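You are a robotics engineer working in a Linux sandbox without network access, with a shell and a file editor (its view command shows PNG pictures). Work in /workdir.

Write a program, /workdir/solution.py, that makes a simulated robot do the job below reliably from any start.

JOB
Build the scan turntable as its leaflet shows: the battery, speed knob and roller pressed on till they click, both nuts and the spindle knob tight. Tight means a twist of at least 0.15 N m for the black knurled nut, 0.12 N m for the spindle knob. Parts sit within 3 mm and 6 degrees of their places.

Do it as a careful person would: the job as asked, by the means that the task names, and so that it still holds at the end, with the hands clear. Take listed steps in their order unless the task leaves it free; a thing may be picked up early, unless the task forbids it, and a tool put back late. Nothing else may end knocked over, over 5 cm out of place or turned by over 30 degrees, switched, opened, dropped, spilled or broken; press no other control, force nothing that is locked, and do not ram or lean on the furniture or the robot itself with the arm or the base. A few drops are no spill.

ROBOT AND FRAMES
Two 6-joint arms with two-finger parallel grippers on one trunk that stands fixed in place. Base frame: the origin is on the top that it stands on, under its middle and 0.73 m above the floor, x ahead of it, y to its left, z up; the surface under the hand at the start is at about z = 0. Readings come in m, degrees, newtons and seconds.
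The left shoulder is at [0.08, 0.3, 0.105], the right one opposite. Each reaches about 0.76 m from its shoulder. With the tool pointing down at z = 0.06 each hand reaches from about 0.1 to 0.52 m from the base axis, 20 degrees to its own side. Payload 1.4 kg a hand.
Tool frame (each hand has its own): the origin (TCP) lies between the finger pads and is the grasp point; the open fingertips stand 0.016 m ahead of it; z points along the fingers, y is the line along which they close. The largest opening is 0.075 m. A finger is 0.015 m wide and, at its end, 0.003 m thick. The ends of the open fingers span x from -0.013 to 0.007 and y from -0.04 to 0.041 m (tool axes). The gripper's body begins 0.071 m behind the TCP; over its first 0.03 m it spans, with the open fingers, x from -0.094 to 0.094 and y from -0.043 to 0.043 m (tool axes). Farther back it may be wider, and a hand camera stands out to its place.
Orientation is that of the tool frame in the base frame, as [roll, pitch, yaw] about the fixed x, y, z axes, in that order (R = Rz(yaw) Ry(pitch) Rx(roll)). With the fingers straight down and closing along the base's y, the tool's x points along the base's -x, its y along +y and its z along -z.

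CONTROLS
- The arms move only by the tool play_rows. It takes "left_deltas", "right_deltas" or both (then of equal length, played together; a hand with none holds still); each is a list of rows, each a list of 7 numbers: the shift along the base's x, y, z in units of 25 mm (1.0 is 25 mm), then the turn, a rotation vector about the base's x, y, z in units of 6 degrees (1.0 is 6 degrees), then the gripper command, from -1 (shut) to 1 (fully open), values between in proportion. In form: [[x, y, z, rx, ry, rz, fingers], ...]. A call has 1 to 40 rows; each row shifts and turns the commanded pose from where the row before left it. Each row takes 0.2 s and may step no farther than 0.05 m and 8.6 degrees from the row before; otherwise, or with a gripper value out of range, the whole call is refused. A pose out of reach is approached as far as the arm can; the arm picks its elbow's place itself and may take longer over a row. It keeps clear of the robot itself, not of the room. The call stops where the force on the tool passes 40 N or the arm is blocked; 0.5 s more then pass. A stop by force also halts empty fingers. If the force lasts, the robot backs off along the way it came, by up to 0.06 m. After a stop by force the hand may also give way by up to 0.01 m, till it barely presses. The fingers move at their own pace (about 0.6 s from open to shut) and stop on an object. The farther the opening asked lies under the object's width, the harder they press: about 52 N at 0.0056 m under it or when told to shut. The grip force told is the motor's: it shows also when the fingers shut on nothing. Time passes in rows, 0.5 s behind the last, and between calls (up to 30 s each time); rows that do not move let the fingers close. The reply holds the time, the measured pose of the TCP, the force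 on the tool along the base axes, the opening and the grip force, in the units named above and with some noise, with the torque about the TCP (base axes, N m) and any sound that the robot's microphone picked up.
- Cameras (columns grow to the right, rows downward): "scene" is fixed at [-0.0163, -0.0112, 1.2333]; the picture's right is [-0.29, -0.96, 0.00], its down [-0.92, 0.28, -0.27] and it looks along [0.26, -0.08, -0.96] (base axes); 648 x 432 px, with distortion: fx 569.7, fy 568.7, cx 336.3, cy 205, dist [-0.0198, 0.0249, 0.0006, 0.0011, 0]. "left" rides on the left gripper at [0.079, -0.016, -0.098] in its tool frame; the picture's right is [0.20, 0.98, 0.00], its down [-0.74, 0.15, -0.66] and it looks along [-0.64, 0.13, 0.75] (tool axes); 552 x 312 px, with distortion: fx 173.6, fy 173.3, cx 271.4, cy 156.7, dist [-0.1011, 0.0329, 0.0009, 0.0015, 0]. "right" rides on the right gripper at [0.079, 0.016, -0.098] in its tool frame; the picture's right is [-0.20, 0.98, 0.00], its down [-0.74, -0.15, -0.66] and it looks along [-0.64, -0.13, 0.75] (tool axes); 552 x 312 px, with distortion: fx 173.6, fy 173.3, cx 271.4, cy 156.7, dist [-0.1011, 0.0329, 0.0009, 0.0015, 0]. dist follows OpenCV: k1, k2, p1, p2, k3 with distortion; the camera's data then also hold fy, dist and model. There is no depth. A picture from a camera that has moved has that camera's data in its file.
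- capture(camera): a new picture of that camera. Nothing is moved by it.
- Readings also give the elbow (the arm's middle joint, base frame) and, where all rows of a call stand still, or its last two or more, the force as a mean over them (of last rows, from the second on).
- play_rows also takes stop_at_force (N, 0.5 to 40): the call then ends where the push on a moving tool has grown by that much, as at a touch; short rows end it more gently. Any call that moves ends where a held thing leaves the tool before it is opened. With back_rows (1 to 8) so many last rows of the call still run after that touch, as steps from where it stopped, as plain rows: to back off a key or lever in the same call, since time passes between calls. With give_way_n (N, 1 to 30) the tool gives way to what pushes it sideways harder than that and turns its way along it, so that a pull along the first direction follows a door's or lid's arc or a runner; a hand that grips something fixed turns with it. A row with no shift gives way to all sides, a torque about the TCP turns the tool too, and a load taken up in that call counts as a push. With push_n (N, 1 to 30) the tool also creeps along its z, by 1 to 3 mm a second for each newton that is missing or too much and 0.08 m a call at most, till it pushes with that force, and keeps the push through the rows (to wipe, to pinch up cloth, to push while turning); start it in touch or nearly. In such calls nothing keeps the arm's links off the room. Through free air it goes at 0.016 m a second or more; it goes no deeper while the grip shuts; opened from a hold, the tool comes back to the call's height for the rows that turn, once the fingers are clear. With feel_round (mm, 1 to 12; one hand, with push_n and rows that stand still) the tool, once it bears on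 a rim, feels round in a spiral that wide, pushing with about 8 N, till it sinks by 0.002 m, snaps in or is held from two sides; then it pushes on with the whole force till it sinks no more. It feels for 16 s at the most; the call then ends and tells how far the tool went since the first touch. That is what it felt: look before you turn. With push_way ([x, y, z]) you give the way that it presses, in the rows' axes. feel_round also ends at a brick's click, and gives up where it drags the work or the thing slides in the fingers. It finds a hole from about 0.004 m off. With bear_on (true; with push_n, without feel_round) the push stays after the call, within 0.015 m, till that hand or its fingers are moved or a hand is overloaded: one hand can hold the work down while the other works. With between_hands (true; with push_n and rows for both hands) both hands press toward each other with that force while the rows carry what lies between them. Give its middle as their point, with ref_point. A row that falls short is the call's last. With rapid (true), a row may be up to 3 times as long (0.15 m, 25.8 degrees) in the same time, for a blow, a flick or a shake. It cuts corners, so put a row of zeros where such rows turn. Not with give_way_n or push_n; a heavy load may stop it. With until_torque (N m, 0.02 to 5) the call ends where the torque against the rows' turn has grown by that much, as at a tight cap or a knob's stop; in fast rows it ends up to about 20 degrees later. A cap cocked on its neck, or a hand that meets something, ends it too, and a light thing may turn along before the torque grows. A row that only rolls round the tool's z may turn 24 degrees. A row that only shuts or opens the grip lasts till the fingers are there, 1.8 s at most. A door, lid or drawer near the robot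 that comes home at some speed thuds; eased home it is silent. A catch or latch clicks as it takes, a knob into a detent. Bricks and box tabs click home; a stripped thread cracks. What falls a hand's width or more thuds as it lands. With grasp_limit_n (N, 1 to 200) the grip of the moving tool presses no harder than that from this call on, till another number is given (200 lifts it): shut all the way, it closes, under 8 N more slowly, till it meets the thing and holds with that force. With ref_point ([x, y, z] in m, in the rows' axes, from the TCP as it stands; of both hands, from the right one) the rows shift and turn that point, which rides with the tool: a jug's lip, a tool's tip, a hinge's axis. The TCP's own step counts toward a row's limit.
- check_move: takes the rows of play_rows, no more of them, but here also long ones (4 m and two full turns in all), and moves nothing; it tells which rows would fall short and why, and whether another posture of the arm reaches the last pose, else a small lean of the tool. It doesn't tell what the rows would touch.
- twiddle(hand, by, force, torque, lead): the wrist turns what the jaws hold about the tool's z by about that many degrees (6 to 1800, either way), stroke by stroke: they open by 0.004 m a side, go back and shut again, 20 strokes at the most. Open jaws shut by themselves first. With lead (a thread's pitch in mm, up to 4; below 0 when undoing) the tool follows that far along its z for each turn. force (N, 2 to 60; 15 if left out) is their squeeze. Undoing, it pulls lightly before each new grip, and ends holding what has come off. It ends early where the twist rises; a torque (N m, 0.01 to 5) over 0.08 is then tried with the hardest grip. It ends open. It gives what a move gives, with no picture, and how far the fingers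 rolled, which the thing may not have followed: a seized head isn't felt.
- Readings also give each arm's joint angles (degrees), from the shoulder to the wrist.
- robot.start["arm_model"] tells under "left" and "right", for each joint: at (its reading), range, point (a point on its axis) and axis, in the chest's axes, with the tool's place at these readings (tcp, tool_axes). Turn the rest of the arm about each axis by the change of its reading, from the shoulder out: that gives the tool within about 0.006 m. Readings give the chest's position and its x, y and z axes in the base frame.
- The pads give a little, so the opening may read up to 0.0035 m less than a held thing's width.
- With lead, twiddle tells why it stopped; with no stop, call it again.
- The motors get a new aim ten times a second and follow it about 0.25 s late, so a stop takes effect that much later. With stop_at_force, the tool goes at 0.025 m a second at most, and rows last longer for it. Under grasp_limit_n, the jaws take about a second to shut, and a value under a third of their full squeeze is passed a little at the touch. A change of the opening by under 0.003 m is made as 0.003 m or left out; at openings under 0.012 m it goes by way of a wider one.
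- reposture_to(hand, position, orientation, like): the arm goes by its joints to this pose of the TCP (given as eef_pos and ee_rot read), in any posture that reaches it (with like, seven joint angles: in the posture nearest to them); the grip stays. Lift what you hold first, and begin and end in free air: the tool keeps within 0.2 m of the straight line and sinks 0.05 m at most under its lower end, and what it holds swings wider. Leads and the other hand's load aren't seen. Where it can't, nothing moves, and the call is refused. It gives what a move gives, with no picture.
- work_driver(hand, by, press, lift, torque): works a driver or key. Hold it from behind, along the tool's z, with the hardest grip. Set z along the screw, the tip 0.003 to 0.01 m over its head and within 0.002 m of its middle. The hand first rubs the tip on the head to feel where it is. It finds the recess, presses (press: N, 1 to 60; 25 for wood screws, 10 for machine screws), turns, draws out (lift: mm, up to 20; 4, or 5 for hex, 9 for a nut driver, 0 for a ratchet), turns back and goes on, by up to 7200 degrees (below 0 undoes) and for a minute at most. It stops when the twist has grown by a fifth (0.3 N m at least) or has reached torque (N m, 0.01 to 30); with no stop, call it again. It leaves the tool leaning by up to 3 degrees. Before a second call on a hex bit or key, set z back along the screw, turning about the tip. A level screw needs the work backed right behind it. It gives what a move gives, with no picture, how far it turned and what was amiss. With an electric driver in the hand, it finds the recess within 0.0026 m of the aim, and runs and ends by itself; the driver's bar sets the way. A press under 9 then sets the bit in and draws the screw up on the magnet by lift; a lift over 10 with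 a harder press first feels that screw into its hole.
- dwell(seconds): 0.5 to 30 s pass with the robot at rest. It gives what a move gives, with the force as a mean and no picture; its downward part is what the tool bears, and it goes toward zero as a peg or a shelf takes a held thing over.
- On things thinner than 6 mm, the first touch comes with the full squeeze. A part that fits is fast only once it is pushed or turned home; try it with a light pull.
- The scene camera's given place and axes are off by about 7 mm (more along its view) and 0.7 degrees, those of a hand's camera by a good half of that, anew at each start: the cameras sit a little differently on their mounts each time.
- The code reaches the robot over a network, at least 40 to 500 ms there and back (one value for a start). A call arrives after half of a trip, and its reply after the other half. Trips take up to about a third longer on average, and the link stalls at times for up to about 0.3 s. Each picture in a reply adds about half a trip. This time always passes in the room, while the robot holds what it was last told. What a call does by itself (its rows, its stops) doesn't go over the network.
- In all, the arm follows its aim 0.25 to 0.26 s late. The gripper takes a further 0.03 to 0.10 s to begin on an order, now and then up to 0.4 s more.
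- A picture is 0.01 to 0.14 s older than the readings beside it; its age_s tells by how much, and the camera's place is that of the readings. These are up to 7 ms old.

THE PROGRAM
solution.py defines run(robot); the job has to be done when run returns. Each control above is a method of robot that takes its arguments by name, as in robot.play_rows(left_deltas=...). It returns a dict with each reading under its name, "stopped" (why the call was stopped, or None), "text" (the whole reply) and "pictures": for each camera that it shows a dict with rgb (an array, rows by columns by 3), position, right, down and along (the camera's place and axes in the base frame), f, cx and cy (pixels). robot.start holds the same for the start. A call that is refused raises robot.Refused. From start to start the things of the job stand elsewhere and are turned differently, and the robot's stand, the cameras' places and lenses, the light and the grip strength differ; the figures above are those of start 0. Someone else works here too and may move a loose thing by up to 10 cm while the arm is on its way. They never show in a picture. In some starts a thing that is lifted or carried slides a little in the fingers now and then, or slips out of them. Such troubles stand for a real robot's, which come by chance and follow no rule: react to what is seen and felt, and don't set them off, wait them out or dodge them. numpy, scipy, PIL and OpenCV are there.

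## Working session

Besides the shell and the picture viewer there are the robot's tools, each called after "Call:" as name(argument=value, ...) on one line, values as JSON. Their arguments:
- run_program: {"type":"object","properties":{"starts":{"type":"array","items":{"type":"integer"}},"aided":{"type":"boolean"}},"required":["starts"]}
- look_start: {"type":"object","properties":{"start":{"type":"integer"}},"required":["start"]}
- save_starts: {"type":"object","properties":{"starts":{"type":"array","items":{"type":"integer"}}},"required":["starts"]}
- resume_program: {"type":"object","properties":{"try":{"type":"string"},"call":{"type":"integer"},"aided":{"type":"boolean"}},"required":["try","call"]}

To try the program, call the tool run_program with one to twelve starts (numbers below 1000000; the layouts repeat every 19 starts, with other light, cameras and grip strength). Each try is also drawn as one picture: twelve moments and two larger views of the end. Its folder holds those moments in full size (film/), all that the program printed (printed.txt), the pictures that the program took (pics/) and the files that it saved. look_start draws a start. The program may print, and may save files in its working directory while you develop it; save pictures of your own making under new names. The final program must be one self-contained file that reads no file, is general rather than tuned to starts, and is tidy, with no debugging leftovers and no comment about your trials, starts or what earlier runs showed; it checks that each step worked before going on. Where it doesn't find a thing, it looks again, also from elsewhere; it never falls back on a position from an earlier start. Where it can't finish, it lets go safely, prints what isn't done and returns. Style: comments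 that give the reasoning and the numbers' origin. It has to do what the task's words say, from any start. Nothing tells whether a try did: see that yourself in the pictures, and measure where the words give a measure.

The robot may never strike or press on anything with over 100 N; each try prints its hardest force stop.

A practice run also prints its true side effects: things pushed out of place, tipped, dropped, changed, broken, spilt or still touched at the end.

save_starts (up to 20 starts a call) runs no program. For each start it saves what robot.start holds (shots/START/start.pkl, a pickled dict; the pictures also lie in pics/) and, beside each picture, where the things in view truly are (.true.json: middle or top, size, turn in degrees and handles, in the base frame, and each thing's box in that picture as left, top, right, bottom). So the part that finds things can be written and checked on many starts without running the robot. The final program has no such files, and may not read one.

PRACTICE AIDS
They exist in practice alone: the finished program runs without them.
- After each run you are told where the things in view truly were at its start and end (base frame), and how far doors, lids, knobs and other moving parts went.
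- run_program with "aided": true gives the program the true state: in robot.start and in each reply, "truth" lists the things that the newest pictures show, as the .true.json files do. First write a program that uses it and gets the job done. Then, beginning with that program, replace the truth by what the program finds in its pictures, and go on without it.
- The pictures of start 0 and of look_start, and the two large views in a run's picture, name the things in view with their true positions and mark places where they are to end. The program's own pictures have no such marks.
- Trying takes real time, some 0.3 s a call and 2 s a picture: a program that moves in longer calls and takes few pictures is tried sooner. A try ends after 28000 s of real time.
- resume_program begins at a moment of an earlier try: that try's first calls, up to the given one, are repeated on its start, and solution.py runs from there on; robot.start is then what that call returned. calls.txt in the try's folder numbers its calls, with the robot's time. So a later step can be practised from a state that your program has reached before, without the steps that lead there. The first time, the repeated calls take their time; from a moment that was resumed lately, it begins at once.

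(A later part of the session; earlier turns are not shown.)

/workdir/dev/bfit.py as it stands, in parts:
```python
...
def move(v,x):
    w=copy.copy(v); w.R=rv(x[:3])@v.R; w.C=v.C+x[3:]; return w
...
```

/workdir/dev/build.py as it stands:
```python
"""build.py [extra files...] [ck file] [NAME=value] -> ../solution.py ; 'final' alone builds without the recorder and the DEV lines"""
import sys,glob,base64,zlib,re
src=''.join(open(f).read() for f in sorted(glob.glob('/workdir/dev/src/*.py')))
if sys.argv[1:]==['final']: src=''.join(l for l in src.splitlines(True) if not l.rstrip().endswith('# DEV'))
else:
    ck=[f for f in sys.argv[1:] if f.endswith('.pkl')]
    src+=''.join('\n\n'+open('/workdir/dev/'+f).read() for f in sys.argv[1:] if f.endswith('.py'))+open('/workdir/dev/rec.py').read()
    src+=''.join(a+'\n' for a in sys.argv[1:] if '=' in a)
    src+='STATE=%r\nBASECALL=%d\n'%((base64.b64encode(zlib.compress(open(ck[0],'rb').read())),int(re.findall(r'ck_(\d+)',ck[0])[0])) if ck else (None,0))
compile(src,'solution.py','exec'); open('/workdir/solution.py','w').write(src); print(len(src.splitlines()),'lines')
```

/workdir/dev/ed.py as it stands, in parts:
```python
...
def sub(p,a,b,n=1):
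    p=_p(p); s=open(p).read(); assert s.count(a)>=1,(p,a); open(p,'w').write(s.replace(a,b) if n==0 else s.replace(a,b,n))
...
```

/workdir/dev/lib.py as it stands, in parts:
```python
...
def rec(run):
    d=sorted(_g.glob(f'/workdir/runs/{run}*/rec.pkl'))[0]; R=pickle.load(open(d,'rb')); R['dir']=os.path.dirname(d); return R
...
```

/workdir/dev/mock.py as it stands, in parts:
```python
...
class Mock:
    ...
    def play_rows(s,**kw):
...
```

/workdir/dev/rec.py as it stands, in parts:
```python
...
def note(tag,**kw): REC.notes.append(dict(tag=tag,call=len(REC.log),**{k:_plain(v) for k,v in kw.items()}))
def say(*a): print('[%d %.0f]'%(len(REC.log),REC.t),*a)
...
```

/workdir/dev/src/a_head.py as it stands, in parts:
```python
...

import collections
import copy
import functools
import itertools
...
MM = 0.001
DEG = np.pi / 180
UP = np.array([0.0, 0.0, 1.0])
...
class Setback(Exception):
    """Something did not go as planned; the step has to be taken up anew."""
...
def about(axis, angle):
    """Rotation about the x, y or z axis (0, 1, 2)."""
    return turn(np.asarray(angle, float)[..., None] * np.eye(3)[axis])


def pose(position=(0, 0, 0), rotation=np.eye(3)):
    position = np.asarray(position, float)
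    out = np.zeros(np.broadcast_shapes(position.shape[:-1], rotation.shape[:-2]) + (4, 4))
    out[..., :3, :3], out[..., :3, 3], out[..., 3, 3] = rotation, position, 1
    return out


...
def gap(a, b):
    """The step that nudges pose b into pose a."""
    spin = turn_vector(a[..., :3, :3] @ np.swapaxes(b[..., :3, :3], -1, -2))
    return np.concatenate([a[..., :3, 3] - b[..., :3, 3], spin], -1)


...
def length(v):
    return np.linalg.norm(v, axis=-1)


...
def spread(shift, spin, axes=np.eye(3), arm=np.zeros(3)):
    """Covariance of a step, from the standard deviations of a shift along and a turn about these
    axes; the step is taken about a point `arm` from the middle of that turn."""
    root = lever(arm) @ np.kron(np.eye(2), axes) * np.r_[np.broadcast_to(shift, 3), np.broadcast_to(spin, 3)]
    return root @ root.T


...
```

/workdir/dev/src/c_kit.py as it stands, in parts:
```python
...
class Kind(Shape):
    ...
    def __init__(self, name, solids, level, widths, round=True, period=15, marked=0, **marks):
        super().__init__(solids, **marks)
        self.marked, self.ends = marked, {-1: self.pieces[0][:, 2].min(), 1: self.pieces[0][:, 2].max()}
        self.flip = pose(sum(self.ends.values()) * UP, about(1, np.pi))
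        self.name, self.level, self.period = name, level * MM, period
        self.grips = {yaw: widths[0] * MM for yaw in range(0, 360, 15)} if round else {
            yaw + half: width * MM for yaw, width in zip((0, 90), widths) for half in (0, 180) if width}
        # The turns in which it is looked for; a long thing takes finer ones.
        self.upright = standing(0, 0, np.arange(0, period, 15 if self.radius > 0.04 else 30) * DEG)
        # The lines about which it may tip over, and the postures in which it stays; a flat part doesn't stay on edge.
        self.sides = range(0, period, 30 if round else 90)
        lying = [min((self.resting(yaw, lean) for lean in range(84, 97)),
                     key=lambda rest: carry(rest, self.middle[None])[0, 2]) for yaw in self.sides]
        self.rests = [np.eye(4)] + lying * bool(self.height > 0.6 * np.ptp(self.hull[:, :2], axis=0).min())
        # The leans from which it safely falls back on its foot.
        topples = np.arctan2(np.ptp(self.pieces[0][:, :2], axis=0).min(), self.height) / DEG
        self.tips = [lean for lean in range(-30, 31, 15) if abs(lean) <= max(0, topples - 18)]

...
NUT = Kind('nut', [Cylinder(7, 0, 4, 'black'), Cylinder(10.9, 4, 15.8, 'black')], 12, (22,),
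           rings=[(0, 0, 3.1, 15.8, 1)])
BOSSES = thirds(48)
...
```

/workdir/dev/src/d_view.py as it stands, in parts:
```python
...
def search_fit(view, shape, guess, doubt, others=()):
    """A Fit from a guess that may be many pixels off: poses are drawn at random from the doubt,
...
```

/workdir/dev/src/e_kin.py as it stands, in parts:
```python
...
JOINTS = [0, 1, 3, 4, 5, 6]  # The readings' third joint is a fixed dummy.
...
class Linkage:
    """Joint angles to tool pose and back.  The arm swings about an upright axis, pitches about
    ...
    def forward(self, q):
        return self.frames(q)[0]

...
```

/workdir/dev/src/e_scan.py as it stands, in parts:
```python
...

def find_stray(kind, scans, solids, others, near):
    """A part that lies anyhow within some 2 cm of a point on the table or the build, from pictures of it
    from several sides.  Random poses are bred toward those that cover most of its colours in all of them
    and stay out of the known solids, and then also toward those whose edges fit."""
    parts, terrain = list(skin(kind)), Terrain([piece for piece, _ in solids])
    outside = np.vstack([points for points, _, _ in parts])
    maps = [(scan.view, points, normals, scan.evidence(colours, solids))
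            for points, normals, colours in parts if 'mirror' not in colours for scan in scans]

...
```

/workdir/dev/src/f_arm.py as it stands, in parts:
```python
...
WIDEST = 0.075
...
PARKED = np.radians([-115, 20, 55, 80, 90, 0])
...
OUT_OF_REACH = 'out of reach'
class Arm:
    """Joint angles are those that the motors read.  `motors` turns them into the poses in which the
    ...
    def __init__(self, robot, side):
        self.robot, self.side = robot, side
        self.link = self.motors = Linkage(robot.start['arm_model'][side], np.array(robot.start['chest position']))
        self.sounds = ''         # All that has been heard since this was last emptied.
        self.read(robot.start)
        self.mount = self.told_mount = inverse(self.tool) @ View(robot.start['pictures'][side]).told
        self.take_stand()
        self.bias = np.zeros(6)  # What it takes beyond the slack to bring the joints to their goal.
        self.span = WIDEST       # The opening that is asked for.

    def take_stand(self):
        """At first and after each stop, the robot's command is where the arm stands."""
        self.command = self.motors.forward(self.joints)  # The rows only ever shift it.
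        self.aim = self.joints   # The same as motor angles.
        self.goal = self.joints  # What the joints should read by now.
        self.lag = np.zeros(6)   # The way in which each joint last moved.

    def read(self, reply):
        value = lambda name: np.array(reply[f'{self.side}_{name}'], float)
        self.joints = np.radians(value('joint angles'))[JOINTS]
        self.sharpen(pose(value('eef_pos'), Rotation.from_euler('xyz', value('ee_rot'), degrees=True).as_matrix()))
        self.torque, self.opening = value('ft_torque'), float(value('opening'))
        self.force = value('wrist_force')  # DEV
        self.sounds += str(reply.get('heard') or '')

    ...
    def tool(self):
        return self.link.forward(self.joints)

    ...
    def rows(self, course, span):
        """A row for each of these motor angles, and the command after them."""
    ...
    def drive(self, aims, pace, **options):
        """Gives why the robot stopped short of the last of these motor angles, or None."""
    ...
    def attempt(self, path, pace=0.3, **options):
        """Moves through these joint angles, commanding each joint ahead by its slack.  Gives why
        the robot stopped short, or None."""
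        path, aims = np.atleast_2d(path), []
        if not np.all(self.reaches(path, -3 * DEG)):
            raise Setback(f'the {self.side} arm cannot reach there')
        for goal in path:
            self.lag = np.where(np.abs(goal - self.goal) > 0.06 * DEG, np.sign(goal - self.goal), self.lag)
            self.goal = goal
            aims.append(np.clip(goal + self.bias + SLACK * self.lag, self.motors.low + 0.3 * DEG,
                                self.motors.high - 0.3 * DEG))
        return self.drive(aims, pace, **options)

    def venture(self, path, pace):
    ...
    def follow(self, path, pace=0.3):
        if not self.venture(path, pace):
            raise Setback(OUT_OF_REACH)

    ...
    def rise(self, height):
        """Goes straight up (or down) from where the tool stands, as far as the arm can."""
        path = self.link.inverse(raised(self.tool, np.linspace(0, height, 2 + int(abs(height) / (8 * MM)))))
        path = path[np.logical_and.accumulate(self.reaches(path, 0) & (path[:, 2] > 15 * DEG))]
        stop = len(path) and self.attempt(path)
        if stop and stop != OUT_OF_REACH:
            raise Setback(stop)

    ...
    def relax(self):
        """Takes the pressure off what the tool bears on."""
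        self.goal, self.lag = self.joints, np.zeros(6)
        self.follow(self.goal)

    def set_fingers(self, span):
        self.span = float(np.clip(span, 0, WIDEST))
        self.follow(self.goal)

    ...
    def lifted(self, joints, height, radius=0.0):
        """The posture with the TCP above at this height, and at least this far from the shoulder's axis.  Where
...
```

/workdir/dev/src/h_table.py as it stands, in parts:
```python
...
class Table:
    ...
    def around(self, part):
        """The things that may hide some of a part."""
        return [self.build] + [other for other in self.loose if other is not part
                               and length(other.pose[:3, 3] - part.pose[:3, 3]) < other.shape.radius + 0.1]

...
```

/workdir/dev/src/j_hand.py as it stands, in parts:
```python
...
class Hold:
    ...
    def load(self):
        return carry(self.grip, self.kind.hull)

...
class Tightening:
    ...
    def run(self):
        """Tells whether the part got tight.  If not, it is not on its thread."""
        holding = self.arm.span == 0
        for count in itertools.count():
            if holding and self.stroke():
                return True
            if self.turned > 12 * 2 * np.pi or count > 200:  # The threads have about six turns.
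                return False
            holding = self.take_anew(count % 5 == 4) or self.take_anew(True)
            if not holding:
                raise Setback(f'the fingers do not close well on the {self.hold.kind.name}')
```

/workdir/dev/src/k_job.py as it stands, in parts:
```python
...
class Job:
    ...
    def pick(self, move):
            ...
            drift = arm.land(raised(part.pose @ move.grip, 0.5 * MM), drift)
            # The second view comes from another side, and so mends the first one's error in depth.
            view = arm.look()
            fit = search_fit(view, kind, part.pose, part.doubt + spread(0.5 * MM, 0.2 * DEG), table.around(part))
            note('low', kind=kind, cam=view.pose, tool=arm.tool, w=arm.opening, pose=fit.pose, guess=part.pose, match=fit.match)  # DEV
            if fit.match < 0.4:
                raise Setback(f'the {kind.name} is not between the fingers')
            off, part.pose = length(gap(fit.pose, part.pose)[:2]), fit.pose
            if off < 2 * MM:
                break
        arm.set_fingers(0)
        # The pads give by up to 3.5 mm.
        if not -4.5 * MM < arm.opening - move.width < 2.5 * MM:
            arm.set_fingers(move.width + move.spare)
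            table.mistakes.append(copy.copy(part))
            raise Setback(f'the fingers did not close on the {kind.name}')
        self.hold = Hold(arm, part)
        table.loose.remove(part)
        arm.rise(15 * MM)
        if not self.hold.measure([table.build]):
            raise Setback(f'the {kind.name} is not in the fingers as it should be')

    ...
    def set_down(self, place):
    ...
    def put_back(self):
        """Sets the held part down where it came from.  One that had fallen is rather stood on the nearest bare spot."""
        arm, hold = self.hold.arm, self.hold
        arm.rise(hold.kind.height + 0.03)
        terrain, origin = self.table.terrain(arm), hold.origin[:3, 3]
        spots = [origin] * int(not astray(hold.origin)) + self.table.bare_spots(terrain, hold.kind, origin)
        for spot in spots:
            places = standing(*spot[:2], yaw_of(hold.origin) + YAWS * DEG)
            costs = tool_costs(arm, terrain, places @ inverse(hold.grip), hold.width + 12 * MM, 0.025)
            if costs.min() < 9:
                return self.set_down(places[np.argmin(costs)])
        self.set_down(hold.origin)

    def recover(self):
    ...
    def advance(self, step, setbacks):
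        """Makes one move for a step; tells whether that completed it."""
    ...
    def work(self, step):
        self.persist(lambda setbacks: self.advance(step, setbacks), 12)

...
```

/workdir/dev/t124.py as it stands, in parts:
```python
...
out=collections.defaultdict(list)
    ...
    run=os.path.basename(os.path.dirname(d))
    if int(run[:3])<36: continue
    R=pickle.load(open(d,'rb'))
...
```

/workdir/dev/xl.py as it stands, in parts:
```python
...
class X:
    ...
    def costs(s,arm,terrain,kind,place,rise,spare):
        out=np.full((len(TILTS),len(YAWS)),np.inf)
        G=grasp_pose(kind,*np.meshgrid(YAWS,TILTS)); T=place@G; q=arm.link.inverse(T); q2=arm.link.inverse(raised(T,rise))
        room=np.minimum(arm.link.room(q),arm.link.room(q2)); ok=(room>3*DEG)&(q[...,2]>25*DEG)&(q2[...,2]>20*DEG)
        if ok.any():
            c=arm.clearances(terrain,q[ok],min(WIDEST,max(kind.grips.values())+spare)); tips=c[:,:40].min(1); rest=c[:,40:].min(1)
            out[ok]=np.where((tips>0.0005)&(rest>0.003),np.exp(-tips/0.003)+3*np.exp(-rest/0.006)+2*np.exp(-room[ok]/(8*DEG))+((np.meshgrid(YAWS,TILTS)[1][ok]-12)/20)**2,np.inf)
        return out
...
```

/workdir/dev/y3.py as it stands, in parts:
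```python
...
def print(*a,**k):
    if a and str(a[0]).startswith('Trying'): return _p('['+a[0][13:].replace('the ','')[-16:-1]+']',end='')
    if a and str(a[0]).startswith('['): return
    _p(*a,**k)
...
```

Call:
resume_program(try="055_start437", call=123)

```text
start 437: the program ran to its end; ended at 262 s after 0 calls; force stops 0; side effects: none; picture: runs/056_start437/film.png
truly, at the start (base frame, m): turntable base middle [0.411, -0.223, 0.048], turned -89.0 degrees; speed controller middle [0.357, 0.08, 0.016], turned 65.0 degrees; can motor middle [0.303, -0.127, 0.02], turned 64.0 degrees; idler wheel middle [0.458, -0.037, 0.006], turned 33.0 degrees; drum wheel middle [0.156, -0.215, 0.011], turned -170.0 degrees; ball post middle [0.256, -0.313, 0.026], turned -135.0 degrees; ball post middle [0.371, -0.6, 0.026], turned -52.0 degrees; ball post middle [0.095, -0.484, 0.026], turned -30.0 degrees; motor bridge middle [0.099, -0.07, 0.005], turned 170.0 degrees; scan platter middle [0.51, -0.577, 0.011], turned 52.0 degrees; marker peg middle [0.174, -0.319, 0.022], turned -54.0 degrees; marker peg middle [0.411, -0.417, 0.022], turned 166.0 degrees; marker peg middle [0.295, -0.345, 0.022], turned -113.0 degrees; battery pack middle [0.482, 0.1, 0.01], turned 107.0 degrees; speed knob middle [0.286, -0.05, 0.008], turned 57.0 degrees; drive roller middle [0.326, -0.021, 0.007], turned -130.0 degrees
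truly, at the end (base frame, m): turntable base middle [0.411, -0.223, 0.048], turned -90.0 degrees; speed controller middle [0.376, -0.136, 0.03], turned 91.0 degrees; can motor middle [0.303, -0.127, 0.02], turned 64.0 degrees; idler wheel middle [0.458, -0.037, 0.006], turned 33.0 degrees; drum wheel middle [0.156, -0.215, 0.011], turned -170.0 degrees; ball post middle [0.256, -0.313, 0.026], turned -135.0 degrees; ball post middle [0.371, -0.6, 0.026], turned -52.0 degrees; ball post middle [0.095, -0.484, 0.026], turned -30.0 degrees; motor bridge middle [0.099, -0.07, 0.005], turned 170.0 degrees; scan platter middle [0.51, -0.577, 0.011], turned 52.0 degrees; marker peg middle [0.174, -0.319, 0.022], turned -54.0 degrees; marker peg middle [0.411, -0.417, 0.022], turned 166.0 degrees; marker peg middle [0.295, -0.345, 0.022], turned -113.0 degrees; battery pack middle [0.452, -0.135, 0.027], turned 91.0 degrees; speed knob middle [0.286, -0.05, 0.008], turned 57.0 degrees; drive roller middle [0.326, -0.021, 0.007], turned -130.0 degrees
[0 0] left [-1.57 -0.78  5.1 ] [ 0.57  0.17 -0.23] [-0.4 -0.2 -0.9  0.4 -0.4 -0.5]
[0 0] right [-14.87  -5.34 -16.97] [ 4.24 -0.31  0.57] [-1.   6.3 -5.8  3.5  0.8 -2.1]
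wall 0 calls 0 sim 0
```

```bash
cd /workdir/dev; sed -i 's/if int(run\[:3\])<36: continue/if int(run[:3])<42: continue/' t124.py; cat >> t124.py <<'E'
for k,v in out.items():
    A=np.array([x[0] for x in v]); print(k,len(A),'pos',np.percentile(length(A[:,:3]),[50,90,99,100]),'rot',np.percentile(length(A[:,3:]),[50,90,99,100]))
T=collections.defaultdict(list)
for d in sorted(glob.glob('/workdir/runs/04[2-8]*/rec.pkl')):
    R=pickle.load(open(d,'rb')); kind=None; tot=0; prev=None; top=None
    for n in R['notes']+[dict(tag='move',kind=None)]:
        if n['tag']=='move':
            if tot: T[kind].append(tot/2/np.pi)
            kind,tot,prev=n['kind'],0,None
        if n['tag']=='stroke':
            name,kw,r,_=R['log'][n['call']-1]; rows=np.array(kw.get('left_deltas') or kw.get('right_deltas')); tot+=(-rows[:,5].sum()*6*DEG)*(0.5 if n['stop'] else 1)
for k,v in T.items(): print(k,len(v),np.percentile(v,[0,10,50,90,99,100]))
E
python t124.py | tail -8 | cut -c1-200
```

```text
left the tool 050_start48 73 right [-2.62 -0.89 -2.59 -0.34  0.24  0.17]
reach 046_start318 303 right [-1.1  -1.91 -3.22 -0.59  0.33 -0.04]
reach 046_start351 306 right [-3.87  4.82 -0.57  0.57 -0.04 -0.73]
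reach 046_start357 252 right [-4.53  4.53 -2.67  0.12  0.46  0.47]
none 997 pos [ 3.06  6.46 11.33 13.55] rot [0.44 1.02 1.62 2.12]
torque 334 pos [ 3.7   7.35 10.43 13.69] rot [0.71 1.27 1.97 2.32]
left the tool 21 pos [2.99 4.74 7.62 8.12] rot [0.4  0.75 1.18 1.22]
reach 15 pos [3.9  6.38 6.88 6.94] rot [0.66 0.94 1.09 1.11]Traceback (most recent call last):
  File "/workdir/dev/t124.py", line 31, in <module>
    A=np.array([x[0] for x in v]); print(k,len(A),'pos',np.percentile(length(A[:,:3]),[50,90,99,100]),'rot',np.percentile(length(A[:,3:]),[50,90,99,100]))
                                                                             ~^^^^^^
IndexError: too many indices for array: array is 1-dimensional, but 2 were indexed
```

```bash
cd /workdir/dev; sed -i 's/^    A=np.array(\[x\[0\] for x in v\]); print(k,len(A),.pos.*$/    pass/' t124.py; python t124.py | tail -2 | cut -c1-200; cat > y11.py <<'E'
def run(robot):
    s='right'
    M=Linkage(robot.start['arm_model'][s],np.array(robot.start['chest position']))
    def show(t,q):
        T=pose(np.array(q[s+'_eef_pos']),Rotation.from_euler('xyz',q[s+'_ee_rot'],degrees=True).as_matrix()); g=gap(T,M.forward(PARKED))
        say(t,g[:3]*1e3,np.degrees(g[3:]),np.array(q[s+'_joint angles'])[JOINTS]-np.degrees(PARKED))
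    show('start',robot.start)
    P=M.forward(PARKED); like=np.array(robot.start[s+'_joint angles'],float); say(like)
    for k in range(2):
        r=robot.reposture_to(hand=s,position=P[:3,3].tolist(),orientation=Rotation.from_matrix(P[:3,:3]).as_euler('xyz',degrees=True).tolist(),like=like.tolist())
        say(r['stopped'],r['text'][:300].replace('\n',' | ')); show('reposture',r)
        for ax in range(3):
            for sg in 1,-1:
                d=np.zeros(7); d[ax]=sg*.6; d[6]=1; e=-d; e[6]=1; z=[0,0,0,0,0,0,1]
                show('back %d %d'%(ax,sg),robot.play_rows(right_deltas=[d.tolist()]*2+[z]*2+[e.tolist()]*2+[z]*2))
E
python build.py y11.py
```

```text
nut 92 [5.95 6.03 6.26 6.47 7.77 8.05]
spindle knob 46 [5.82 5.88 6.13 6.29 6.38 6.41]
2776 lines
```

Call:
resume_program(try="055_start437", call=123)

```text
start 437: the program ran to its end; ended at 288 s after 14 calls; force stops 0; side effects: none; picture: runs/057_start437/film.png
truly, at the start (base frame, m): turntable base middle [0.411, -0.223, 0.048], turned -89.0 degrees; speed controller middle [0.357, 0.08, 0.016], turned 65.0 degrees; can motor middle [0.303, -0.127, 0.02], turned 64.0 degrees; idler wheel middle [0.458, -0.037, 0.006], turned 33.0 degrees; drum wheel middle [0.156, -0.215, 0.011], turned -170.0 degrees; ball post middle [0.256, -0.313, 0.026], turned -135.0 degrees; ball post middle [0.371, -0.6, 0.026], turned -52.0 degrees; ball post middle [0.095, -0.484, 0.026], turned -30.0 degrees; motor bridge middle [0.099, -0.07, 0.005], turned 170.0 degrees; scan platter middle [0.51, -0.577, 0.011], turned 52.0 degrees; marker peg middle [0.174, -0.319, 0.022], turned -54.0 degrees; marker peg middle [0.411, -0.417, 0.022], turned 166.0 degrees; marker peg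 middle [0.295, -0.345, 0.022], turned -113.0 degrees; battery pack middle [0.482, 0.1, 0.01], turned 107.0 degrees; speed knob middle [0.286, -0.05, 0.008], turned 57.0 degrees; drive roller middle [0.326, -0.021, 0.007], turned -130.0 degrees
truly, at the end (base frame, m): turntable base middle [0.411, -0.223, 0.048], turned -90.0 degrees; speed controller middle [0.376, -0.136, 0.03], turned 91.0 degrees; can motor middle [0.303, -0.127, 0.02], turned 64.0 degrees; idler wheel middle [0.458, -0.037, 0.006], turned 33.0 degrees; drum wheel middle [0.156, -0.215, 0.011], turned -170.0 degrees; ball post middle [0.256, -0.313, 0.026], turned -135.0 degrees; ball post middle [0.371, -0.6, 0.026], turned -52.0 degrees; ball post middle [0.095, -0.484, 0.026], turned -30.0 degrees; motor bridge middle [0.099, -0.07, 0.005], turned 170.0 degrees; scan platter middle [0.51, -0.577, 0.011], turned 52.0 degrees; marker peg middle [0.174, -0.319, 0.022], turned -54.0 degrees; marker peg middle [0.411, -0.417, 0.022], turned 166.0 degrees; marker peg middle [0.295, -0.345, 0.022], turned -113.0 degrees; battery pack middle [0.452, -0.135, 0.027], turned 91.0 degrees; speed knob middle [0.286, -0.05, 0.008], turned 57.0 degrees; drive roller middle [0.326, -0.021, 0.007], turned -130.0 degrees
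[0 0] start [-14.87  -5.34 -16.97] [ 4.24 -0.31  0.57] [-1.   6.3 -5.8  3.5  0.8 -2.1]
[0 0] [-116.    26.3    0.    49.2   83.5   90.8   -2.1]
[1 262] None time_s: 262.4 | left_eef_pos: [-0.1079, 0.6553, 0.2432] | left_ee_rot: [-179.9, 25.6, -65.2] | left_wrist_force: [1.0, 0.2, -0.9] | left_ft_torque: [0.0, -0.01, 0.02] | left_opening: 0.075 | left_grip_force: 0.0 | left_joint angles: [-115.4, 19.8, 0.0, 54.1, 80.4, 89.6, -0.5] | left_elbow: [0.013, 0.399, 0.3529] | ri
[1 262] reposture [-4.17  0.36 -4.47] [ 1.05 -0.09 -0.17] [-0.4  1.1 -0.7  0.6  0.3 -0.4]
[2 265] back 0 1 [0.53 1.16 2.53] [-0.44  0.5  -0.23] [ 0.2 -0.8  0.7 -0.4  0.4  0.2]
[3 267] back 0 -1 [-0.27 -0.64 -5.17] [ 1.02 -0.88  0.47] [-0.2  1.2 -0.6  0.8 -0.6 -0.5]
[4 269] back 1 1 [0.63 0.16 2.03] [-0.79 -0.03  0.47] [-0.1 -0.7  0.7 -0.7 -0.5 -0.4]
[5 271] back 1 -1 [ 2.33 -0.94 -4.27] [ 0.82 -0.59 -0.02] [ 0.3  0.7 -0.2  0.5 -0.1  0.4]
[6 272] back 2 1 [ 3.73  0.56 26.03] [-0.81  0.17 -0.01] [  0.4   3.6 -12.1   7.8   0.    0.5]
[7 274] back 2 -1 [ 1.93  1.16 26.83] [-1.17  0.34 -0.11] [  0.1   3.  -11.3   7.    0.    0.3]
[8 275] None time_s: 275.4 | left_eef_pos: [-0.1078, 0.6554, 0.2432] | left_ee_rot: [-179.9, 25.6, -65.2] | left_wrist_force: [0.7, -0.2, 0.0] | left_ft_torque: [-0.02, 0.01, 0.03] | left_opening: 0.075 | left_grip_force: 0.1 | left_joint angles: [-115.4, 19.8, 0.0, 54.1, 80.4, 89.6, -0.5] | left_elbow: [0.013, 0.399, 0.3529] | r
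[8 275] reposture [ 0.43 -1.44 -5.57] [ 1.   -0.67 -0.12] [ 0.1  1.2 -0.5  0.6 -0.1  0.2]
[9 278] back 0 1 [0.93 1.66 2.23] [-0.47  0.42 -0.48] [ 0.1 -0.9  0.9 -0.6  0.4  0.4]
[10 280] back 0 -1 [-0.37 -2.24 -3.97] [ 0.8  -0.88  0.21] [-0.1  1.5 -1.3  0.9 -0.6 -0.1]
[11 282] back 1 1 [0.53 0.66 2.33] [-0.74 -0.16  0.31] [-0.2 -0.7  0.5 -0.5 -0.6 -0.2]
[12 284] back 1 -1 [ 0.93 -1.44 -1.47] [ 0.82 -0.59 -0.32] [ 0.1  1.4 -1.7  1.3  0.   0.5]
[13 285] back 2 1 [ 1.73  0.26 25.63] [-0.72  0.13 -0.31] [  0.2   4.  -12.6   7.9   0.    0.5]
[14 287] back 2 -1 [ 2.33  1.86 24.43] [-0.72  0.13 -0.21] [  0.1   3.1 -10.8   7.    0.    0.4]
wall 8 calls 14 sim 287
```

```bash
cd /workdir/dev; cat ed.py; cat > /tmp/x.py <<'E'
from ed import *
sub('f_arm',"""        self.span = WIDEST       # The opening that is asked for.
""","""        self.span = WIDEST       # The opening that is asked for.
        self.adrift = False      # Whether the robot's command may lie elsewhere than is reckoned.
""")
sub('f_arm',"""    def read(self, reply):
        value = lambda name: np.array(reply[f'{self.side}_{name}'], float)
        self.joints = np.radians(value('joint angles'))[JOINTS]
""",'''    def anchor(self):
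        """A stop under load may leave the robot's command centimetres from where the arm stands, and for good,
        as rows only shift it.  This sets it outright; if the robot won't, that is tried again after the next move."""
        stand = self.motors.forward(self.joints)
        angles = Rotation.from_matrix(stand[:3, :3]).as_euler('xyz', degrees=True)
        with contextlib.suppress(self.robot.Refused):
            reply = self.robot.reposture_to(hand=self.side, position=stand[:3, 3].tolist(), orientation=angles.tolist(),
                                            like=self.posture.tolist())
            self.take_stand()
            self.read(reply)
            self.adrift = bool(reply['stopped'])

    def read(self, reply):
        value = lambda name: np.array(reply[f'{self.side}_{name}'], float)
        self.posture = value('joint angles')
        self.joints = np.radians(self.posture)[JOINTS]
''')
sub('f_arm',"""        return self.drive(aims, pace, **options)
""","""        stop = self.drive(aims, pace, **options)
        self.adrift |= stop not in (None, OUT_OF_REACH) and 'torque' not in stop
        if self.adrift:
            self.anchor()
        return stop
""")
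sub('a_head',"import collections\n","import collections\nimport contextlib\n")
sub('c_kit',"""        self.flip = pose(sum(self.ends.values()) * UP, about(1, np.pi))
""","""        self.flip = pose((sum(self.ends.values()) if marked else self.height) * UP, about(1, np.pi))
""")
sub('c_kit',"rings=[(0, 0, 3.1, 15.8, 1)])","rings=[(0, 0, 3.1, 15.8, 1), (0, 0, 3.1, 0, 0)])")
sub('e_scan',"""def find_stray(kind""",'''def collar_is_up(view, nut, others):
    """Whether a close picture shows a nut standing on its head.  Its edges then match about as well or up to 0.15
    better with the shape turned over; those of an upright one match 0.2 or more worse so."""
    doubt = spread(np.array([1.5, 1.5, 1]) * MM, np.array([1, 1, 0.01]) * DEG)
    upright, turned = (search_fit(view, NUT, place, doubt, others).match for place in (nut.pose, nut.pose @ NUT.flip))
    note('collar', upright=upright, turned=turned)  # DEV
    return turned > max(0.7, upright - 0.1)


def find_stray(kind''')
sub('k_job',"""            if off < 2 * MM:
                break
        arm.set_fingers(0)
""","""            if off < 2 * MM:
                break
        if kind is NUT and not part.fallen and collar_is_up(view, part, table.around(part)):
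            part.upside_down = True
            raise Setback('the nut stands on its head')
        arm.set_fingers(0)
""")
sub('k_job',"""        arm.rise(hold.kind.height + 0.03)
""","""        arm.rise(hold.kind.height + 0.03)
""")
sub('k_job',"""            if costs.min() < 9:
                return self.set_down(places[np.argmin(costs)])
""","""            if costs.min() < 9:
                self.leads = [spot * [1, 1, 0]] * bool(hold.kind.marked)  # It may be the wrong way up.
                return self.set_down(places[np.argmin(costs)])
""")
sub('k_job',"self.advance(step, setbacks), 12)","self.advance(step, setbacks), 20)")
sub('j_hand',"if self.turned > 12 * 2 * np.pi or count > 200:","if self.turned > 9 * 2 * np.pi or count > 150:")
E
PYTHONPATH=. python /tmp/x.py; head -40 src/a_head.py; cat > y11.py <<'E'
def run(robot):
    def mk(side):
        arm=Arm.__new__(Arm); arm.robot,arm.side=robot,side
        arm.link=arm.motors=Linkage(robot.start['arm_model'][side],np.array(robot.start['chest position'])); arm.sounds=''; arm.read(robot.start)
        arm.mount=arm.told_mount=pose([0.079,0.016,-0.098]); arm.take_stand(); arm.bias=np.zeros(6); arm.span=0; arm.adrift=False; return arm
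    say(robot.start['stopped']); arm=mk('right')
    def show(t):
        g=gap(arm.tool,arm.sent); say(t,arm.tool[:3,3]*1e3,'miss',g[:3]*1e3,np.degrees(g[3:]),'F',arm.force,arm.adrift,'w',arm.opening)
    show('start'); arm.adrift=True; arm.anchor(); show('anchored'); say(robot.log[-1][2] if isinstance(robot.log[-1][2],tuple) else robot.log[-1][2]['stopped'])
    arm.relax(); show('relaxed'); arm.set_fingers(0.01); arm.rise(0.03); show('risen'); arm.rise(0.1); show('risen')
    arm.follow([arm.lifted(arm.joints, 0.22), PARKED], 1.0); show('parked')
E
python build.py y11.py
```

```text
import glob
def _p(p): return '/workdir/dev/'+(p if p.endswith('.py') else 'src/'+p+'.py')
def sub(p,a,b,n=1):
    p=_p(p); s=open(p).read(); assert s.count(a)>=1,(p,a); open(p,'w').write(s.replace(a,b) if n==0 else s.replace(a,b,n))
def between(p,a,b,new):
    p=_p(p); s=open(p).read(); i=s.index(a); j=s.index(b,i) if b else len(s); open(p,'w').write(s[:i]+new+s[j:])
"""Builds the scan turntable as its leaflet shows.

The arms' readings are off by degrees and the fits are about a millimetre, so first both arms and
all cameras are calibrated on the turntable's base.  Then, step by step of the leaflet: the scene
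camera proposes where the part lies, a hand's camera confirms it, the grip is measured in a picture,
the part is felt into its place, and a click, a twist or another picture tells that it sits there.
Whatever goes amiss raises a Setback, upon which the hands are cleared and the step is taken up anew.
"""

import collections
import contextlib
import copy
import functools
import itertools

import cv2
import numpy as np
from scipy import ndimage
from scipy.spatial import ConvexHull
from scipy.spatial.transform import Rotation

MM = 0.001
DEG = np.pi / 180
UP = np.array([0.0, 0.0, 1.0])
RANDOM = np.random.default_rng(0)


class Setback(Exception):
    """Something did not go as planned; the step has to be taken up anew."""


# ---------------------------------------------------------------------------
# Poses: 4 x 4 matrices; all helpers also take stacks of them.
# ---------------------------------------------------------------------------

def turn(vector):
    """Rotation matrix of a rotation vector."""
    vector = np.asarray(vector, float)
    flat = Rotation.from_rotvec(vector.reshape(-1, 3)).as_matrix()
    return flat.reshape(vector.shape[:-1] + (3, 3))
2804 lines
```

Call:
resume_program(try="055_start437", call=119)

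```text
start 437: the program ran to its end; ended at 266 s after 6 calls; force stops 0; side effects: none; picture: runs/058_start437/film.png
truly, at the start (base frame, m): turntable base middle [0.411, -0.223, 0.048], turned -89.0 degrees; speed controller middle [0.357, 0.08, 0.016], turned 65.0 degrees; can motor middle [0.303, -0.127, 0.02], turned 64.0 degrees; idler wheel middle [0.458, -0.037, 0.006], turned 33.0 degrees; drum wheel middle [0.156, -0.215, 0.011], turned -170.0 degrees; ball post middle [0.256, -0.313, 0.026], turned -135.0 degrees; ball post middle [0.371, -0.6, 0.026], turned -52.0 degrees; ball post middle [0.095, -0.484, 0.026], turned -30.0 degrees; motor bridge middle [0.099, -0.07, 0.005], turned 170.0 degrees; scan platter middle [0.51, -0.577, 0.011], turned 52.0 degrees; marker peg middle [0.174, -0.319, 0.022], turned -54.0 degrees; marker peg middle [0.411, -0.417, 0.022], turned 166.0 degrees; marker peg middle [0.295, -0.345, 0.022], turned -113.0 degrees; battery pack middle [0.482, 0.1, 0.01], turned 107.0 degrees; speed knob middle [0.286, -0.05, 0.008], turned 57.0 degrees; drive roller middle [0.326, -0.021, 0.007], turned -130.0 degrees
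truly, at the end (base frame, m): turntable base middle [0.411, -0.223, 0.048], turned -89.0 degrees; speed controller middle [0.376, -0.135, 0.03], turned 91.0 degrees; can motor middle [0.303, -0.127, 0.02], turned 64.0 degrees; idler wheel middle [0.458, -0.037, 0.006], turned 33.0 degrees; drum wheel middle [0.156, -0.215, 0.011], turned -170.0 degrees; ball post middle [0.256, -0.313, 0.026], turned -135.0 degrees; ball post middle [0.371, -0.6, 0.026], turned -52.0 degrees; ball post middle [0.095, -0.484, 0.026], turned -30.0 degrees; motor bridge middle [0.099, -0.07, 0.005], turned 170.0 degrees; scan platter middle [0.51, -0.577, 0.011], turned 52.0 degrees; marker peg middle [0.174, -0.319, 0.022], turned -54.0 degrees; marker peg middle [0.411, -0.417, 0.022], turned 166.0 degrees; marker peg middle [0.295, -0.345, 0.022], turned -113.0 degrees; battery pack middle [0.453, -0.134, 0.027], turned 92.0 degrees; speed knob middle [0.286, -0.05, 0.008], turned 57.0 degrees; drive roller middle [0.326, -0.021, 0.007], turned -130.0 degrees
[0 0] stopped in row 6 (right hand): the arm was blocked (hand on something outside); the commanded pose is now the measured one
[0 0] start [ 457.7 -132.5   52.5] miss [0. 0. 0.] [0. 0. 0.] F [-0.8 -0.2  1.4] False w 0.0
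[1 253] anchored [ 456.  -133.    52.1] miss [-1.7 -0.5 -0.4] [-0.16  0.4  -0.02] F [ 0.4 -0.6 -0.5] False w 0.0
[1 253] None
[2 254] relaxed [ 456.  -133.3   52.1] miss [-0.  -0.3 -0. ] [-0. -0. -0.] F [ 1.  -0.1  0.1] False w 0.0
[4 256] risen [ 456.9 -133.5   78.5] miss [ 1.  -0.4 -3.5] [-0.16  0.4  -0.02] F [-0.4 -0.2 -1.4] False w 0.01
[5 260] risen [ 456.5 -134.6  178.3] miss [-0.4 -1.1 -0.2] [-0.16  0.1   0.08] F [-1.5 -1.6 -1.6] False w 0.01
[6 266] parked [-105.6 -656.5  238.3] miss [ 0.63 -0.14  0.23] [0.16 0.12 0.02] F [ 0.5  0.9 -1.4] False w 0.01
wall 4 calls 6 sim 266
```

```bash
cd /workdir/dev; sed -i "s/show('start'); arm.adrift=True; arm.anchor(); show('anchored'); say(.*$/show('start'); say(robot.start['text'][:900].replace('\\\\n',' | '))/" y11.py; python build.py y11.py
```

```text
2804 lines
```

Call:
resume_program(try="055_start437", call=119)

```text
start 437: the program ran to its end; ended at 265 s after 5 calls; force stops 0; side effects: none; picture: runs/059_start437/film.png
truly, at the start (base frame, m): turntable base middle [0.411, -0.223, 0.048], turned -89.0 degrees; speed controller middle [0.357, 0.08, 0.016], turned 65.0 degrees; can motor middle [0.303, -0.127, 0.02], turned 64.0 degrees; idler wheel middle [0.458, -0.037, 0.006], turned 33.0 degrees; drum wheel middle [0.156, -0.215, 0.011], turned -170.0 degrees; ball post middle [0.256, -0.313, 0.026], turned -135.0 degrees; ball post middle [0.371, -0.6, 0.026], turned -52.0 degrees; ball post middle [0.095, -0.484, 0.026], turned -30.0 degrees; motor bridge middle [0.099, -0.07, 0.005], turned 170.0 degrees; scan platter middle [0.51, -0.577, 0.011], turned 52.0 degrees; marker peg middle [0.174, -0.319, 0.022], turned -54.0 degrees; marker peg middle [0.411,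 -0.417, 0.022], turned 166.0 degrees; marker peg middle [0.295, -0.345, 0.022], turned -113.0 degrees; battery pack middle [0.482, 0.1, 0.01], turned 107.0 degrees; speed knob middle [0.286, -0.05, 0.008], turned 57.0 degrees; drive roller middle [0.326, -0.021, 0.007], turned -130.0 degrees
truly, at the end (base frame, m): turntable base middle [0.411, -0.223, 0.048], turned -89.0 degrees; speed controller middle [0.376, -0.135, 0.03], turned 91.0 degrees; can motor middle [0.303, -0.127, 0.02], turned 64.0 degrees; idler wheel middle [0.458, -0.037, 0.006], turned 33.0 degrees; drum wheel middle [0.156, -0.215, 0.011], turned -170.0 degrees; ball post middle [0.256, -0.313, 0.026], turned -135.0 degrees; ball post middle [0.371, -0.6, 0.026], turned -52.0 degrees; ball post middle [0.095, -0.484, 0.026], turned -30.0 degrees; motor bridge middle [0.099, -0.07, 0.005], turned 170.0 degrees; scan platter middle [0.51, -0.577, 0.011], turned 52.0 degrees; marker peg middle [0.174, -0.319, 0.022], turned -54.0 degrees; marker peg middle [0.411, -0.417, 0.022], turned 166.0 degrees; marker peg middle [0.295, -0.345, 0.022], turned -113.0 degrees; battery pack middle [0.451, -0.134, 0.027], turned 92.0 degrees; speed knob middle [0.286, -0.05, 0.008], turned 57.0 degrees; drive roller middle [0.326, -0.021, 0.007], turned -130.0 degrees
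[0 0] stopped in row 6 (right hand): the arm was blocked (hand on something outside); the commanded pose is now the measured one
[0 0] start [ 457.7 -132.5   52.5] miss [0. 0. 0.] [0. 0. 0.] F [-0.8 -0.2  1.4] False w 0.0
[0 0] time_s: 252.1 | left_eef_pos: [-0.1079, 0.6553, 0.2432] | left_ee_rot: [-179.9, 25.6, -65.2] | left_wrist_force: [-0.1, 0.2, 0.3] | left_ft_torque: [0.02, 0.01, 0.0] | left_opening: 0.075 | left_grip_force: 0.0 | left_joint angles: [-115.4, 19.8, 0.0, 54.1, 80.4, 89.6, -0.5] | left_elbow: [0.013, 0.399, 0.3529] | right_eef_pos: [0.4577, -0.1325, 0.0525] | right_ee_rot: [179.6, 38.5, -179.4] | right_wrist_force: [-0.8, -0.2, 1.4] | right_ft_torque: [0.02, -0.05, -0.02] | right_opening: 0.0 | right_grip_force: 39.7 | right_joint angles: [26.7, 15.2, 0.0, 109.4, 19.7, 105.6, 21.0] | right_elbow: [0.1401, -0.26, 0.3599] | right joints allow a turn about the tool's z of: [100.0, -140.0] | chest position: [-0.0001, -0.0001, 0.105] | chest axes: [[1.0, 0.0, 0.0], [0.0, 1.0, 0.0], [0.0, 0.0, 1.0]] | stops so far: 1 | stopped in row 6 (right hand): the arm was blocked (hand on something outside); the commanded pose is now the measured on
[1 253] relaxed [ 452.9 -134.8   50.2] miss [-4.8 -2.3 -2.3] [-0.57  1.29 -0.03] F [-0.3  0.   1.8] False w 0.0
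[3 256] risen [ 439.1 -141.2   61.9] miss [-13.8  -7.2 -18.5] [-2.2   4.22  0.06] F [ 0.5  0.2 -1.7] False w 0.01
[4 260] risen [ 425.9 -148.   147.3] miss [-13.2  -6.8 -14.6] [-2.03  3.89  0.12] F [-1.8 -1.6 -0.5] False w 0.01
[5 265] parked [-119.5 -662.   223.4] miss [-13.27  -5.64 -14.67] [ 4.26 -0.51  1.05] F [-0.1 -1.3  0.8] False w 0.01
wall 4 calls 5 sim 265
```

```bash
cd /workdir/dev; cat src/g_calib.py; cat y1.py; grep -n "capture" ../runs/055_start439/calls.txt | sed -n '130,165p' | cut -d: -f2 | tr '\n' ';'; sed -n 470,530p ../runs/055_start439/calls.txt | tr '\n' ';' | sed 's/play_rows/p/g;s/ s / /g'; python - <<'E'
import glob,os
fs=sorted(glob.glob('/workdir/runs/055_start439/pics/*.png'),key=lambda f:int(os.path.basename(f).split('_')[0]))
fs=[os.path.basename(f) for f in fs if not os.path.basename(f).startswith('000')]
c=[l.split()[0] for l in open('/workdir/runs/055_start439/calls.txt') if 'capture' in l]
print(len(fs),len(c),[(f,k) for f,k in zip(fs,c) if 'scene' in f][12:18])
E
```

```text
# ---------------------------------------------------------------------------
# Calibration.  The readings are off by fixed joint offsets of some degrees, and the cameras by
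# their mounts.  Pictures of the fingers, and of the base from different postures, tell both.
# ---------------------------------------------------------------------------

# Expected sizes of an arm's errors: joint offsets (6), the TCP's shift at the start (3), the lean
# of the arm's stand (2), the tool's shift on the wrist (3), the camera's shift and turn (6).
ARM_ERRORS = np.r_[np.radians([0.7, 0.7, 0.8, 3.5, 3, 3]), np.array([4, 4, 8]) * MM, [0.5 * DEG] * 2,
                   np.array([1, 1, 3]) * MM, [4 * MM] * 3, [0.4 * DEG] * 3]
# What such a calibration leaves over (play and sag), as a step of the camera.
CAMERA_SCATTER = spread(0.5 * MM, 0.15 * DEG)
FINGER_SCATTER = spread(0.3 * MM, 0.4 * DEG)


class Calibration:
    """Unknowns: the errors of each arm, then x, y and yaw of the base, counted from a first guess.
    A sighting is of the base from some joint angles, or (with no angles) of the arm's own fingers."""

    def __init__(self, arms, base):
        self.arms, self.guess = list(arms), base
        self.scales = np.r_[np.tile(ARM_ERRORS, len(self.arms)), 0.015, 0.015, 2 * DEG]
        self.values, self.info = np.zeros(len(self.scales)), np.eye(len(self.scales))
        self.sightings = []

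    def amended(self, arm, values):
        """The arm's true linkage and camera mount."""
        errors = (values * self.scales)[..., self.arms.index(arm) * len(ARM_ERRORS):]
        offsets, shift, lean, longer, mount, _ = np.split(errors, [6, 9, 11, 14, 20], -1)
        # The offsets turn the tool by degrees, yet where it starts it is only mm off.
        stand = pose(shift - offsets @ arm.motors.jacobian(arm.motors.zero)[:3].T, turn(lean @ np.eye(2, 3)))
        return arm.motors.amended(offsets, stand, longer), nudged(arm.told_mount, mount)

    def base(self, values=None):
        x, y, yaw = np.moveaxis((self.values if values is None else values)[..., -3:] * self.scales[-3:], -1, 0)
        return standing(self.guess[0, 3] + x, self.guess[1, 3] + y, yaw_of(self.guess) + yaw)

    def expected(self, arm, joints):
        """What is sighted, in the camera's frame; how each unknown moves it there; and its scatter."""
        values = self.values + 1e-4 * np.eye(len(self.values) + 1, len(self.values), -1)
        link, mount = self.amended(arm, values)
        seen = inverse(mount) if joints is None else inverse(link.forward(joints) @ mount) @ self.base(values)
        far = lever(seen[0, :3, 3])
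        scatter = FINGER_SCATTER if joints is None else far @ CAMERA_SCATTER @ far.T
        return seen[0], gap(seen[1:], seen[0]).T / 1e-4, scatter

    def gain(self, arm, joints):
        """How much a picture of the base from this posture would add to what is known."""
        _, rates, scatter = self.expected(arm, joints)
        return np.linalg.slogdet(self.info + rates.T @ np.linalg.solve(3 * scatter, rates))[1]

    def sight(self, view, shape, joints):
        """Fits a shape where this view should show it, working in the camera's frame."""
        view = copy.copy(view)
        view.pose, view.blind = np.eye(4), view.blind * (joints is not None)
        seen, rates, scatter = self.expected(view.arm, joints)
        return search_fit(view, shape, seen, rates @ np.linalg.solve(self.info, rates.T) + 4 * scatter)

    def add(self, arm, joints, fit):
        self.sightings.append((arm, joints, fit.pose, np.linalg.inv(fit.info + np.eye(6))))
        for _ in range(5):
            self.info, pull = np.eye(len(self.values)), -self.values
            for arm, joints, measured, doubt in self.sightings:
                seen, rates, scatter = self.expected(arm, joints)
                miss, weight = gap(measured, seen), np.linalg.inv(doubt + scatter)
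                weight /= 1 + min(miss @ weight @ miss / 25, 20)  # One that disagrees with the rest counts less.
                self.info, pull = self.info + rates.T @ weight @ rates, pull + rates.T @ weight @ miss
            self.values = self.values + np.linalg.solve(self.info, pull)
        for arm in self.arms:
            arm.link, arm.mount = self.amended(arm, self.values)

    def learn(self, view):
        """Takes in what a hand's picture shows of the fingers and the base; tells if it shows the base."""
        # A right fit has 0.7 to 0.95 of its marks on edges, a wrong one under 0.5.
        for shape, joints in (FingerOutline(view.arm.opening), None), (BASE, view.joints):
            fit = self.sight(view, shape, joints)
            if fit.match > 0.6:
                self.add(view.arm, joints, fit)
        return fit.match > 0.6
TNAME={'speed controller':CONTROLLER,'battery pack':BATTERY,'can motor':MOTOR,'speed knob':SPEED_KNOB,'drive roller':ROLLER,'idler wheel':IDLER,'drum wheel':DRUM,'ball post':POST,'motor bridge':BRIDGE,'black knurled nut':NUT,'scan platter':PLATTER,'spindle knob':SPINDLE_KNOB,'marker peg':PEG}
class DevJob(Job):
    """checkpoints, and a line of print for each step"""
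    def work(s,step):
        checkpoint(s); n=len(REC.notes); c=len(REC.log)
        try: s.persist(lambda setbacks: s.advance(step, setbacks), TRIES)
        finally: print(summary(step,REC.notes[n:],len(REC.log)-c,c+BASECALL),end='; ')
    def run(s):
        if not STATE: s.prepare()
        try:
            for step in STEPS[s.done:LAST]: s.work(step); s.done+=1
        except Setback: print('GAVE UP'); return
        checkpoint(s); s.overlook()
def summary(step,N,calls,c):
    g=lambda t:[n for n in N if n['tag']==t]; o='%d %s %s p%d'%(c,step.kind.name[-4:],''.join(n['arm'][0] for n in g('move')),sum(n['depth']<step.rim for n in g('peck')))
    if g('sink') and g('sink')[-1]['rocks']: o+=' r%d'%g('sink')[-1]['rocks']
    if g('stroke'): o+=' s%d T%.2f'%(len(g('stroke')),g('stroke')[-1]['T'])
    if g('square'): o+=' q'+','.join('%.1f'%np.degrees(i['off']) for i in g('square'))
    if g('inspect'): o+=' m'+','.join('%.0f'%(i['match']*100) for i in g('inspect'))
    return o
LAST=99; TRIES=4; RESYNC=0
def run(robot):
    s=restore() if STATE else DevJob(robot); s.robot=robot
    for a in s.arms: a.robot=robot
    if RESYNC:
        for a in s.arms:
            a.read(robot.start); a.take_stand(); P=a.motors.forward(a.joints)
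            a.read(robot.reposture_to(hand=a.side,position=P[:3,3].tolist(),orientation=Rotation.from_matrix(P[:3,:3]).as_euler('xyz',degrees=True).tolist(),like=np.insert(np.degrees(a.joints),2,0).tolist())); a.take_stand(); a.command=P
    s.run()
785 1903.8 s capture;804 1955.6 s capture;816 1979.0 s capture;819 1989.5 s capture;822 1995.4 s capture;825 1998.4 s capture;827 2001.7 s capture;830 2005.5 s capture;836 2019.1 s capture;866 2113.1 s capture;900 2215.0 s capture;943 2333.9 s capture;989 2459.7 s capture;1035 2588.8 s capture;1085 2722.1 s capture;1117 2806.3 s capture;1129 2827.1 s capture;1132 2837.3 s capture;1137 2847.9 s capture;1140 2850.8 s capture;1142 2854.5 s capture;1145 2858.1 s capture;1152 2873.6 s capture;1181 2966.7 s capture;1182 2966.9 s capture;1219 3076.7 s capture;1265 3203.4 s capture;1311 3330.1 s capture;1357 3457.2 s capture;1403 3584.6 s capture;1422 3634.8 s capture;1434 3657.8 s capture;1437 3668.3 s capture;1441 3677.4 s capture;1444 3680.1 s capture;1446 3683.4 s capture;470 1045.6 p;471 1046.6 p;472 1048.4 p;473 1054.7 p;474 1055.7 p;475 1062.8 p;476 1064.4 p;477 1065.4 p;478 1067.0 p;479 1073.3 p;480 1074.3 p;481 1081.4 p;482 1081.5 capture;483 1081.7 capture;484 1083.5 p;485 1084.5 p;486 1086.3 p;487 1092.6 p;488 1093.6 p;489 1100.7 p;490 1102.3 p;491 1103.7 p;492 1105.4 p;493 1107.8 p;494 1109.4 p;495 1111.4 p;496 1113.1 p;497 1114.2 p;498 1115.8 p;499 1117.8 p;500 1118.8 p;501 1119.9 p;502 1121.4 p;503 1128.3 p;504 1128.4 capture;505 1130.3 check_move;506 1138.7 p;507 1138.9 capture;508 1143.2 p;509 1145.4 p;510 1147.2 p;511 1147.4 capture;512 1148.5 p;513 1149.8 p;514 1149.9 capture;515 1153.3 p;516 1153.4 capture;517 1155.0 p;518 1156.9 p;519 1157.0 capture;520 1158.8 p;521 1161.2 p;522 1164.5 p;523 1167.6 p;524 1170.6 p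;525 1173.7 p;526 1173.8 capture;527 1176.1 p;528 1179.7 p;529 1180.9 p;530 1188.2 p;284 284 [('357_scene.png', '317'), ('383_scene.png', '342'), ('399_scene.png', '358'), ('553_scene.png', '504'), ('875_scene.png', '816'), ('1194_scene.png', '1129')]
```

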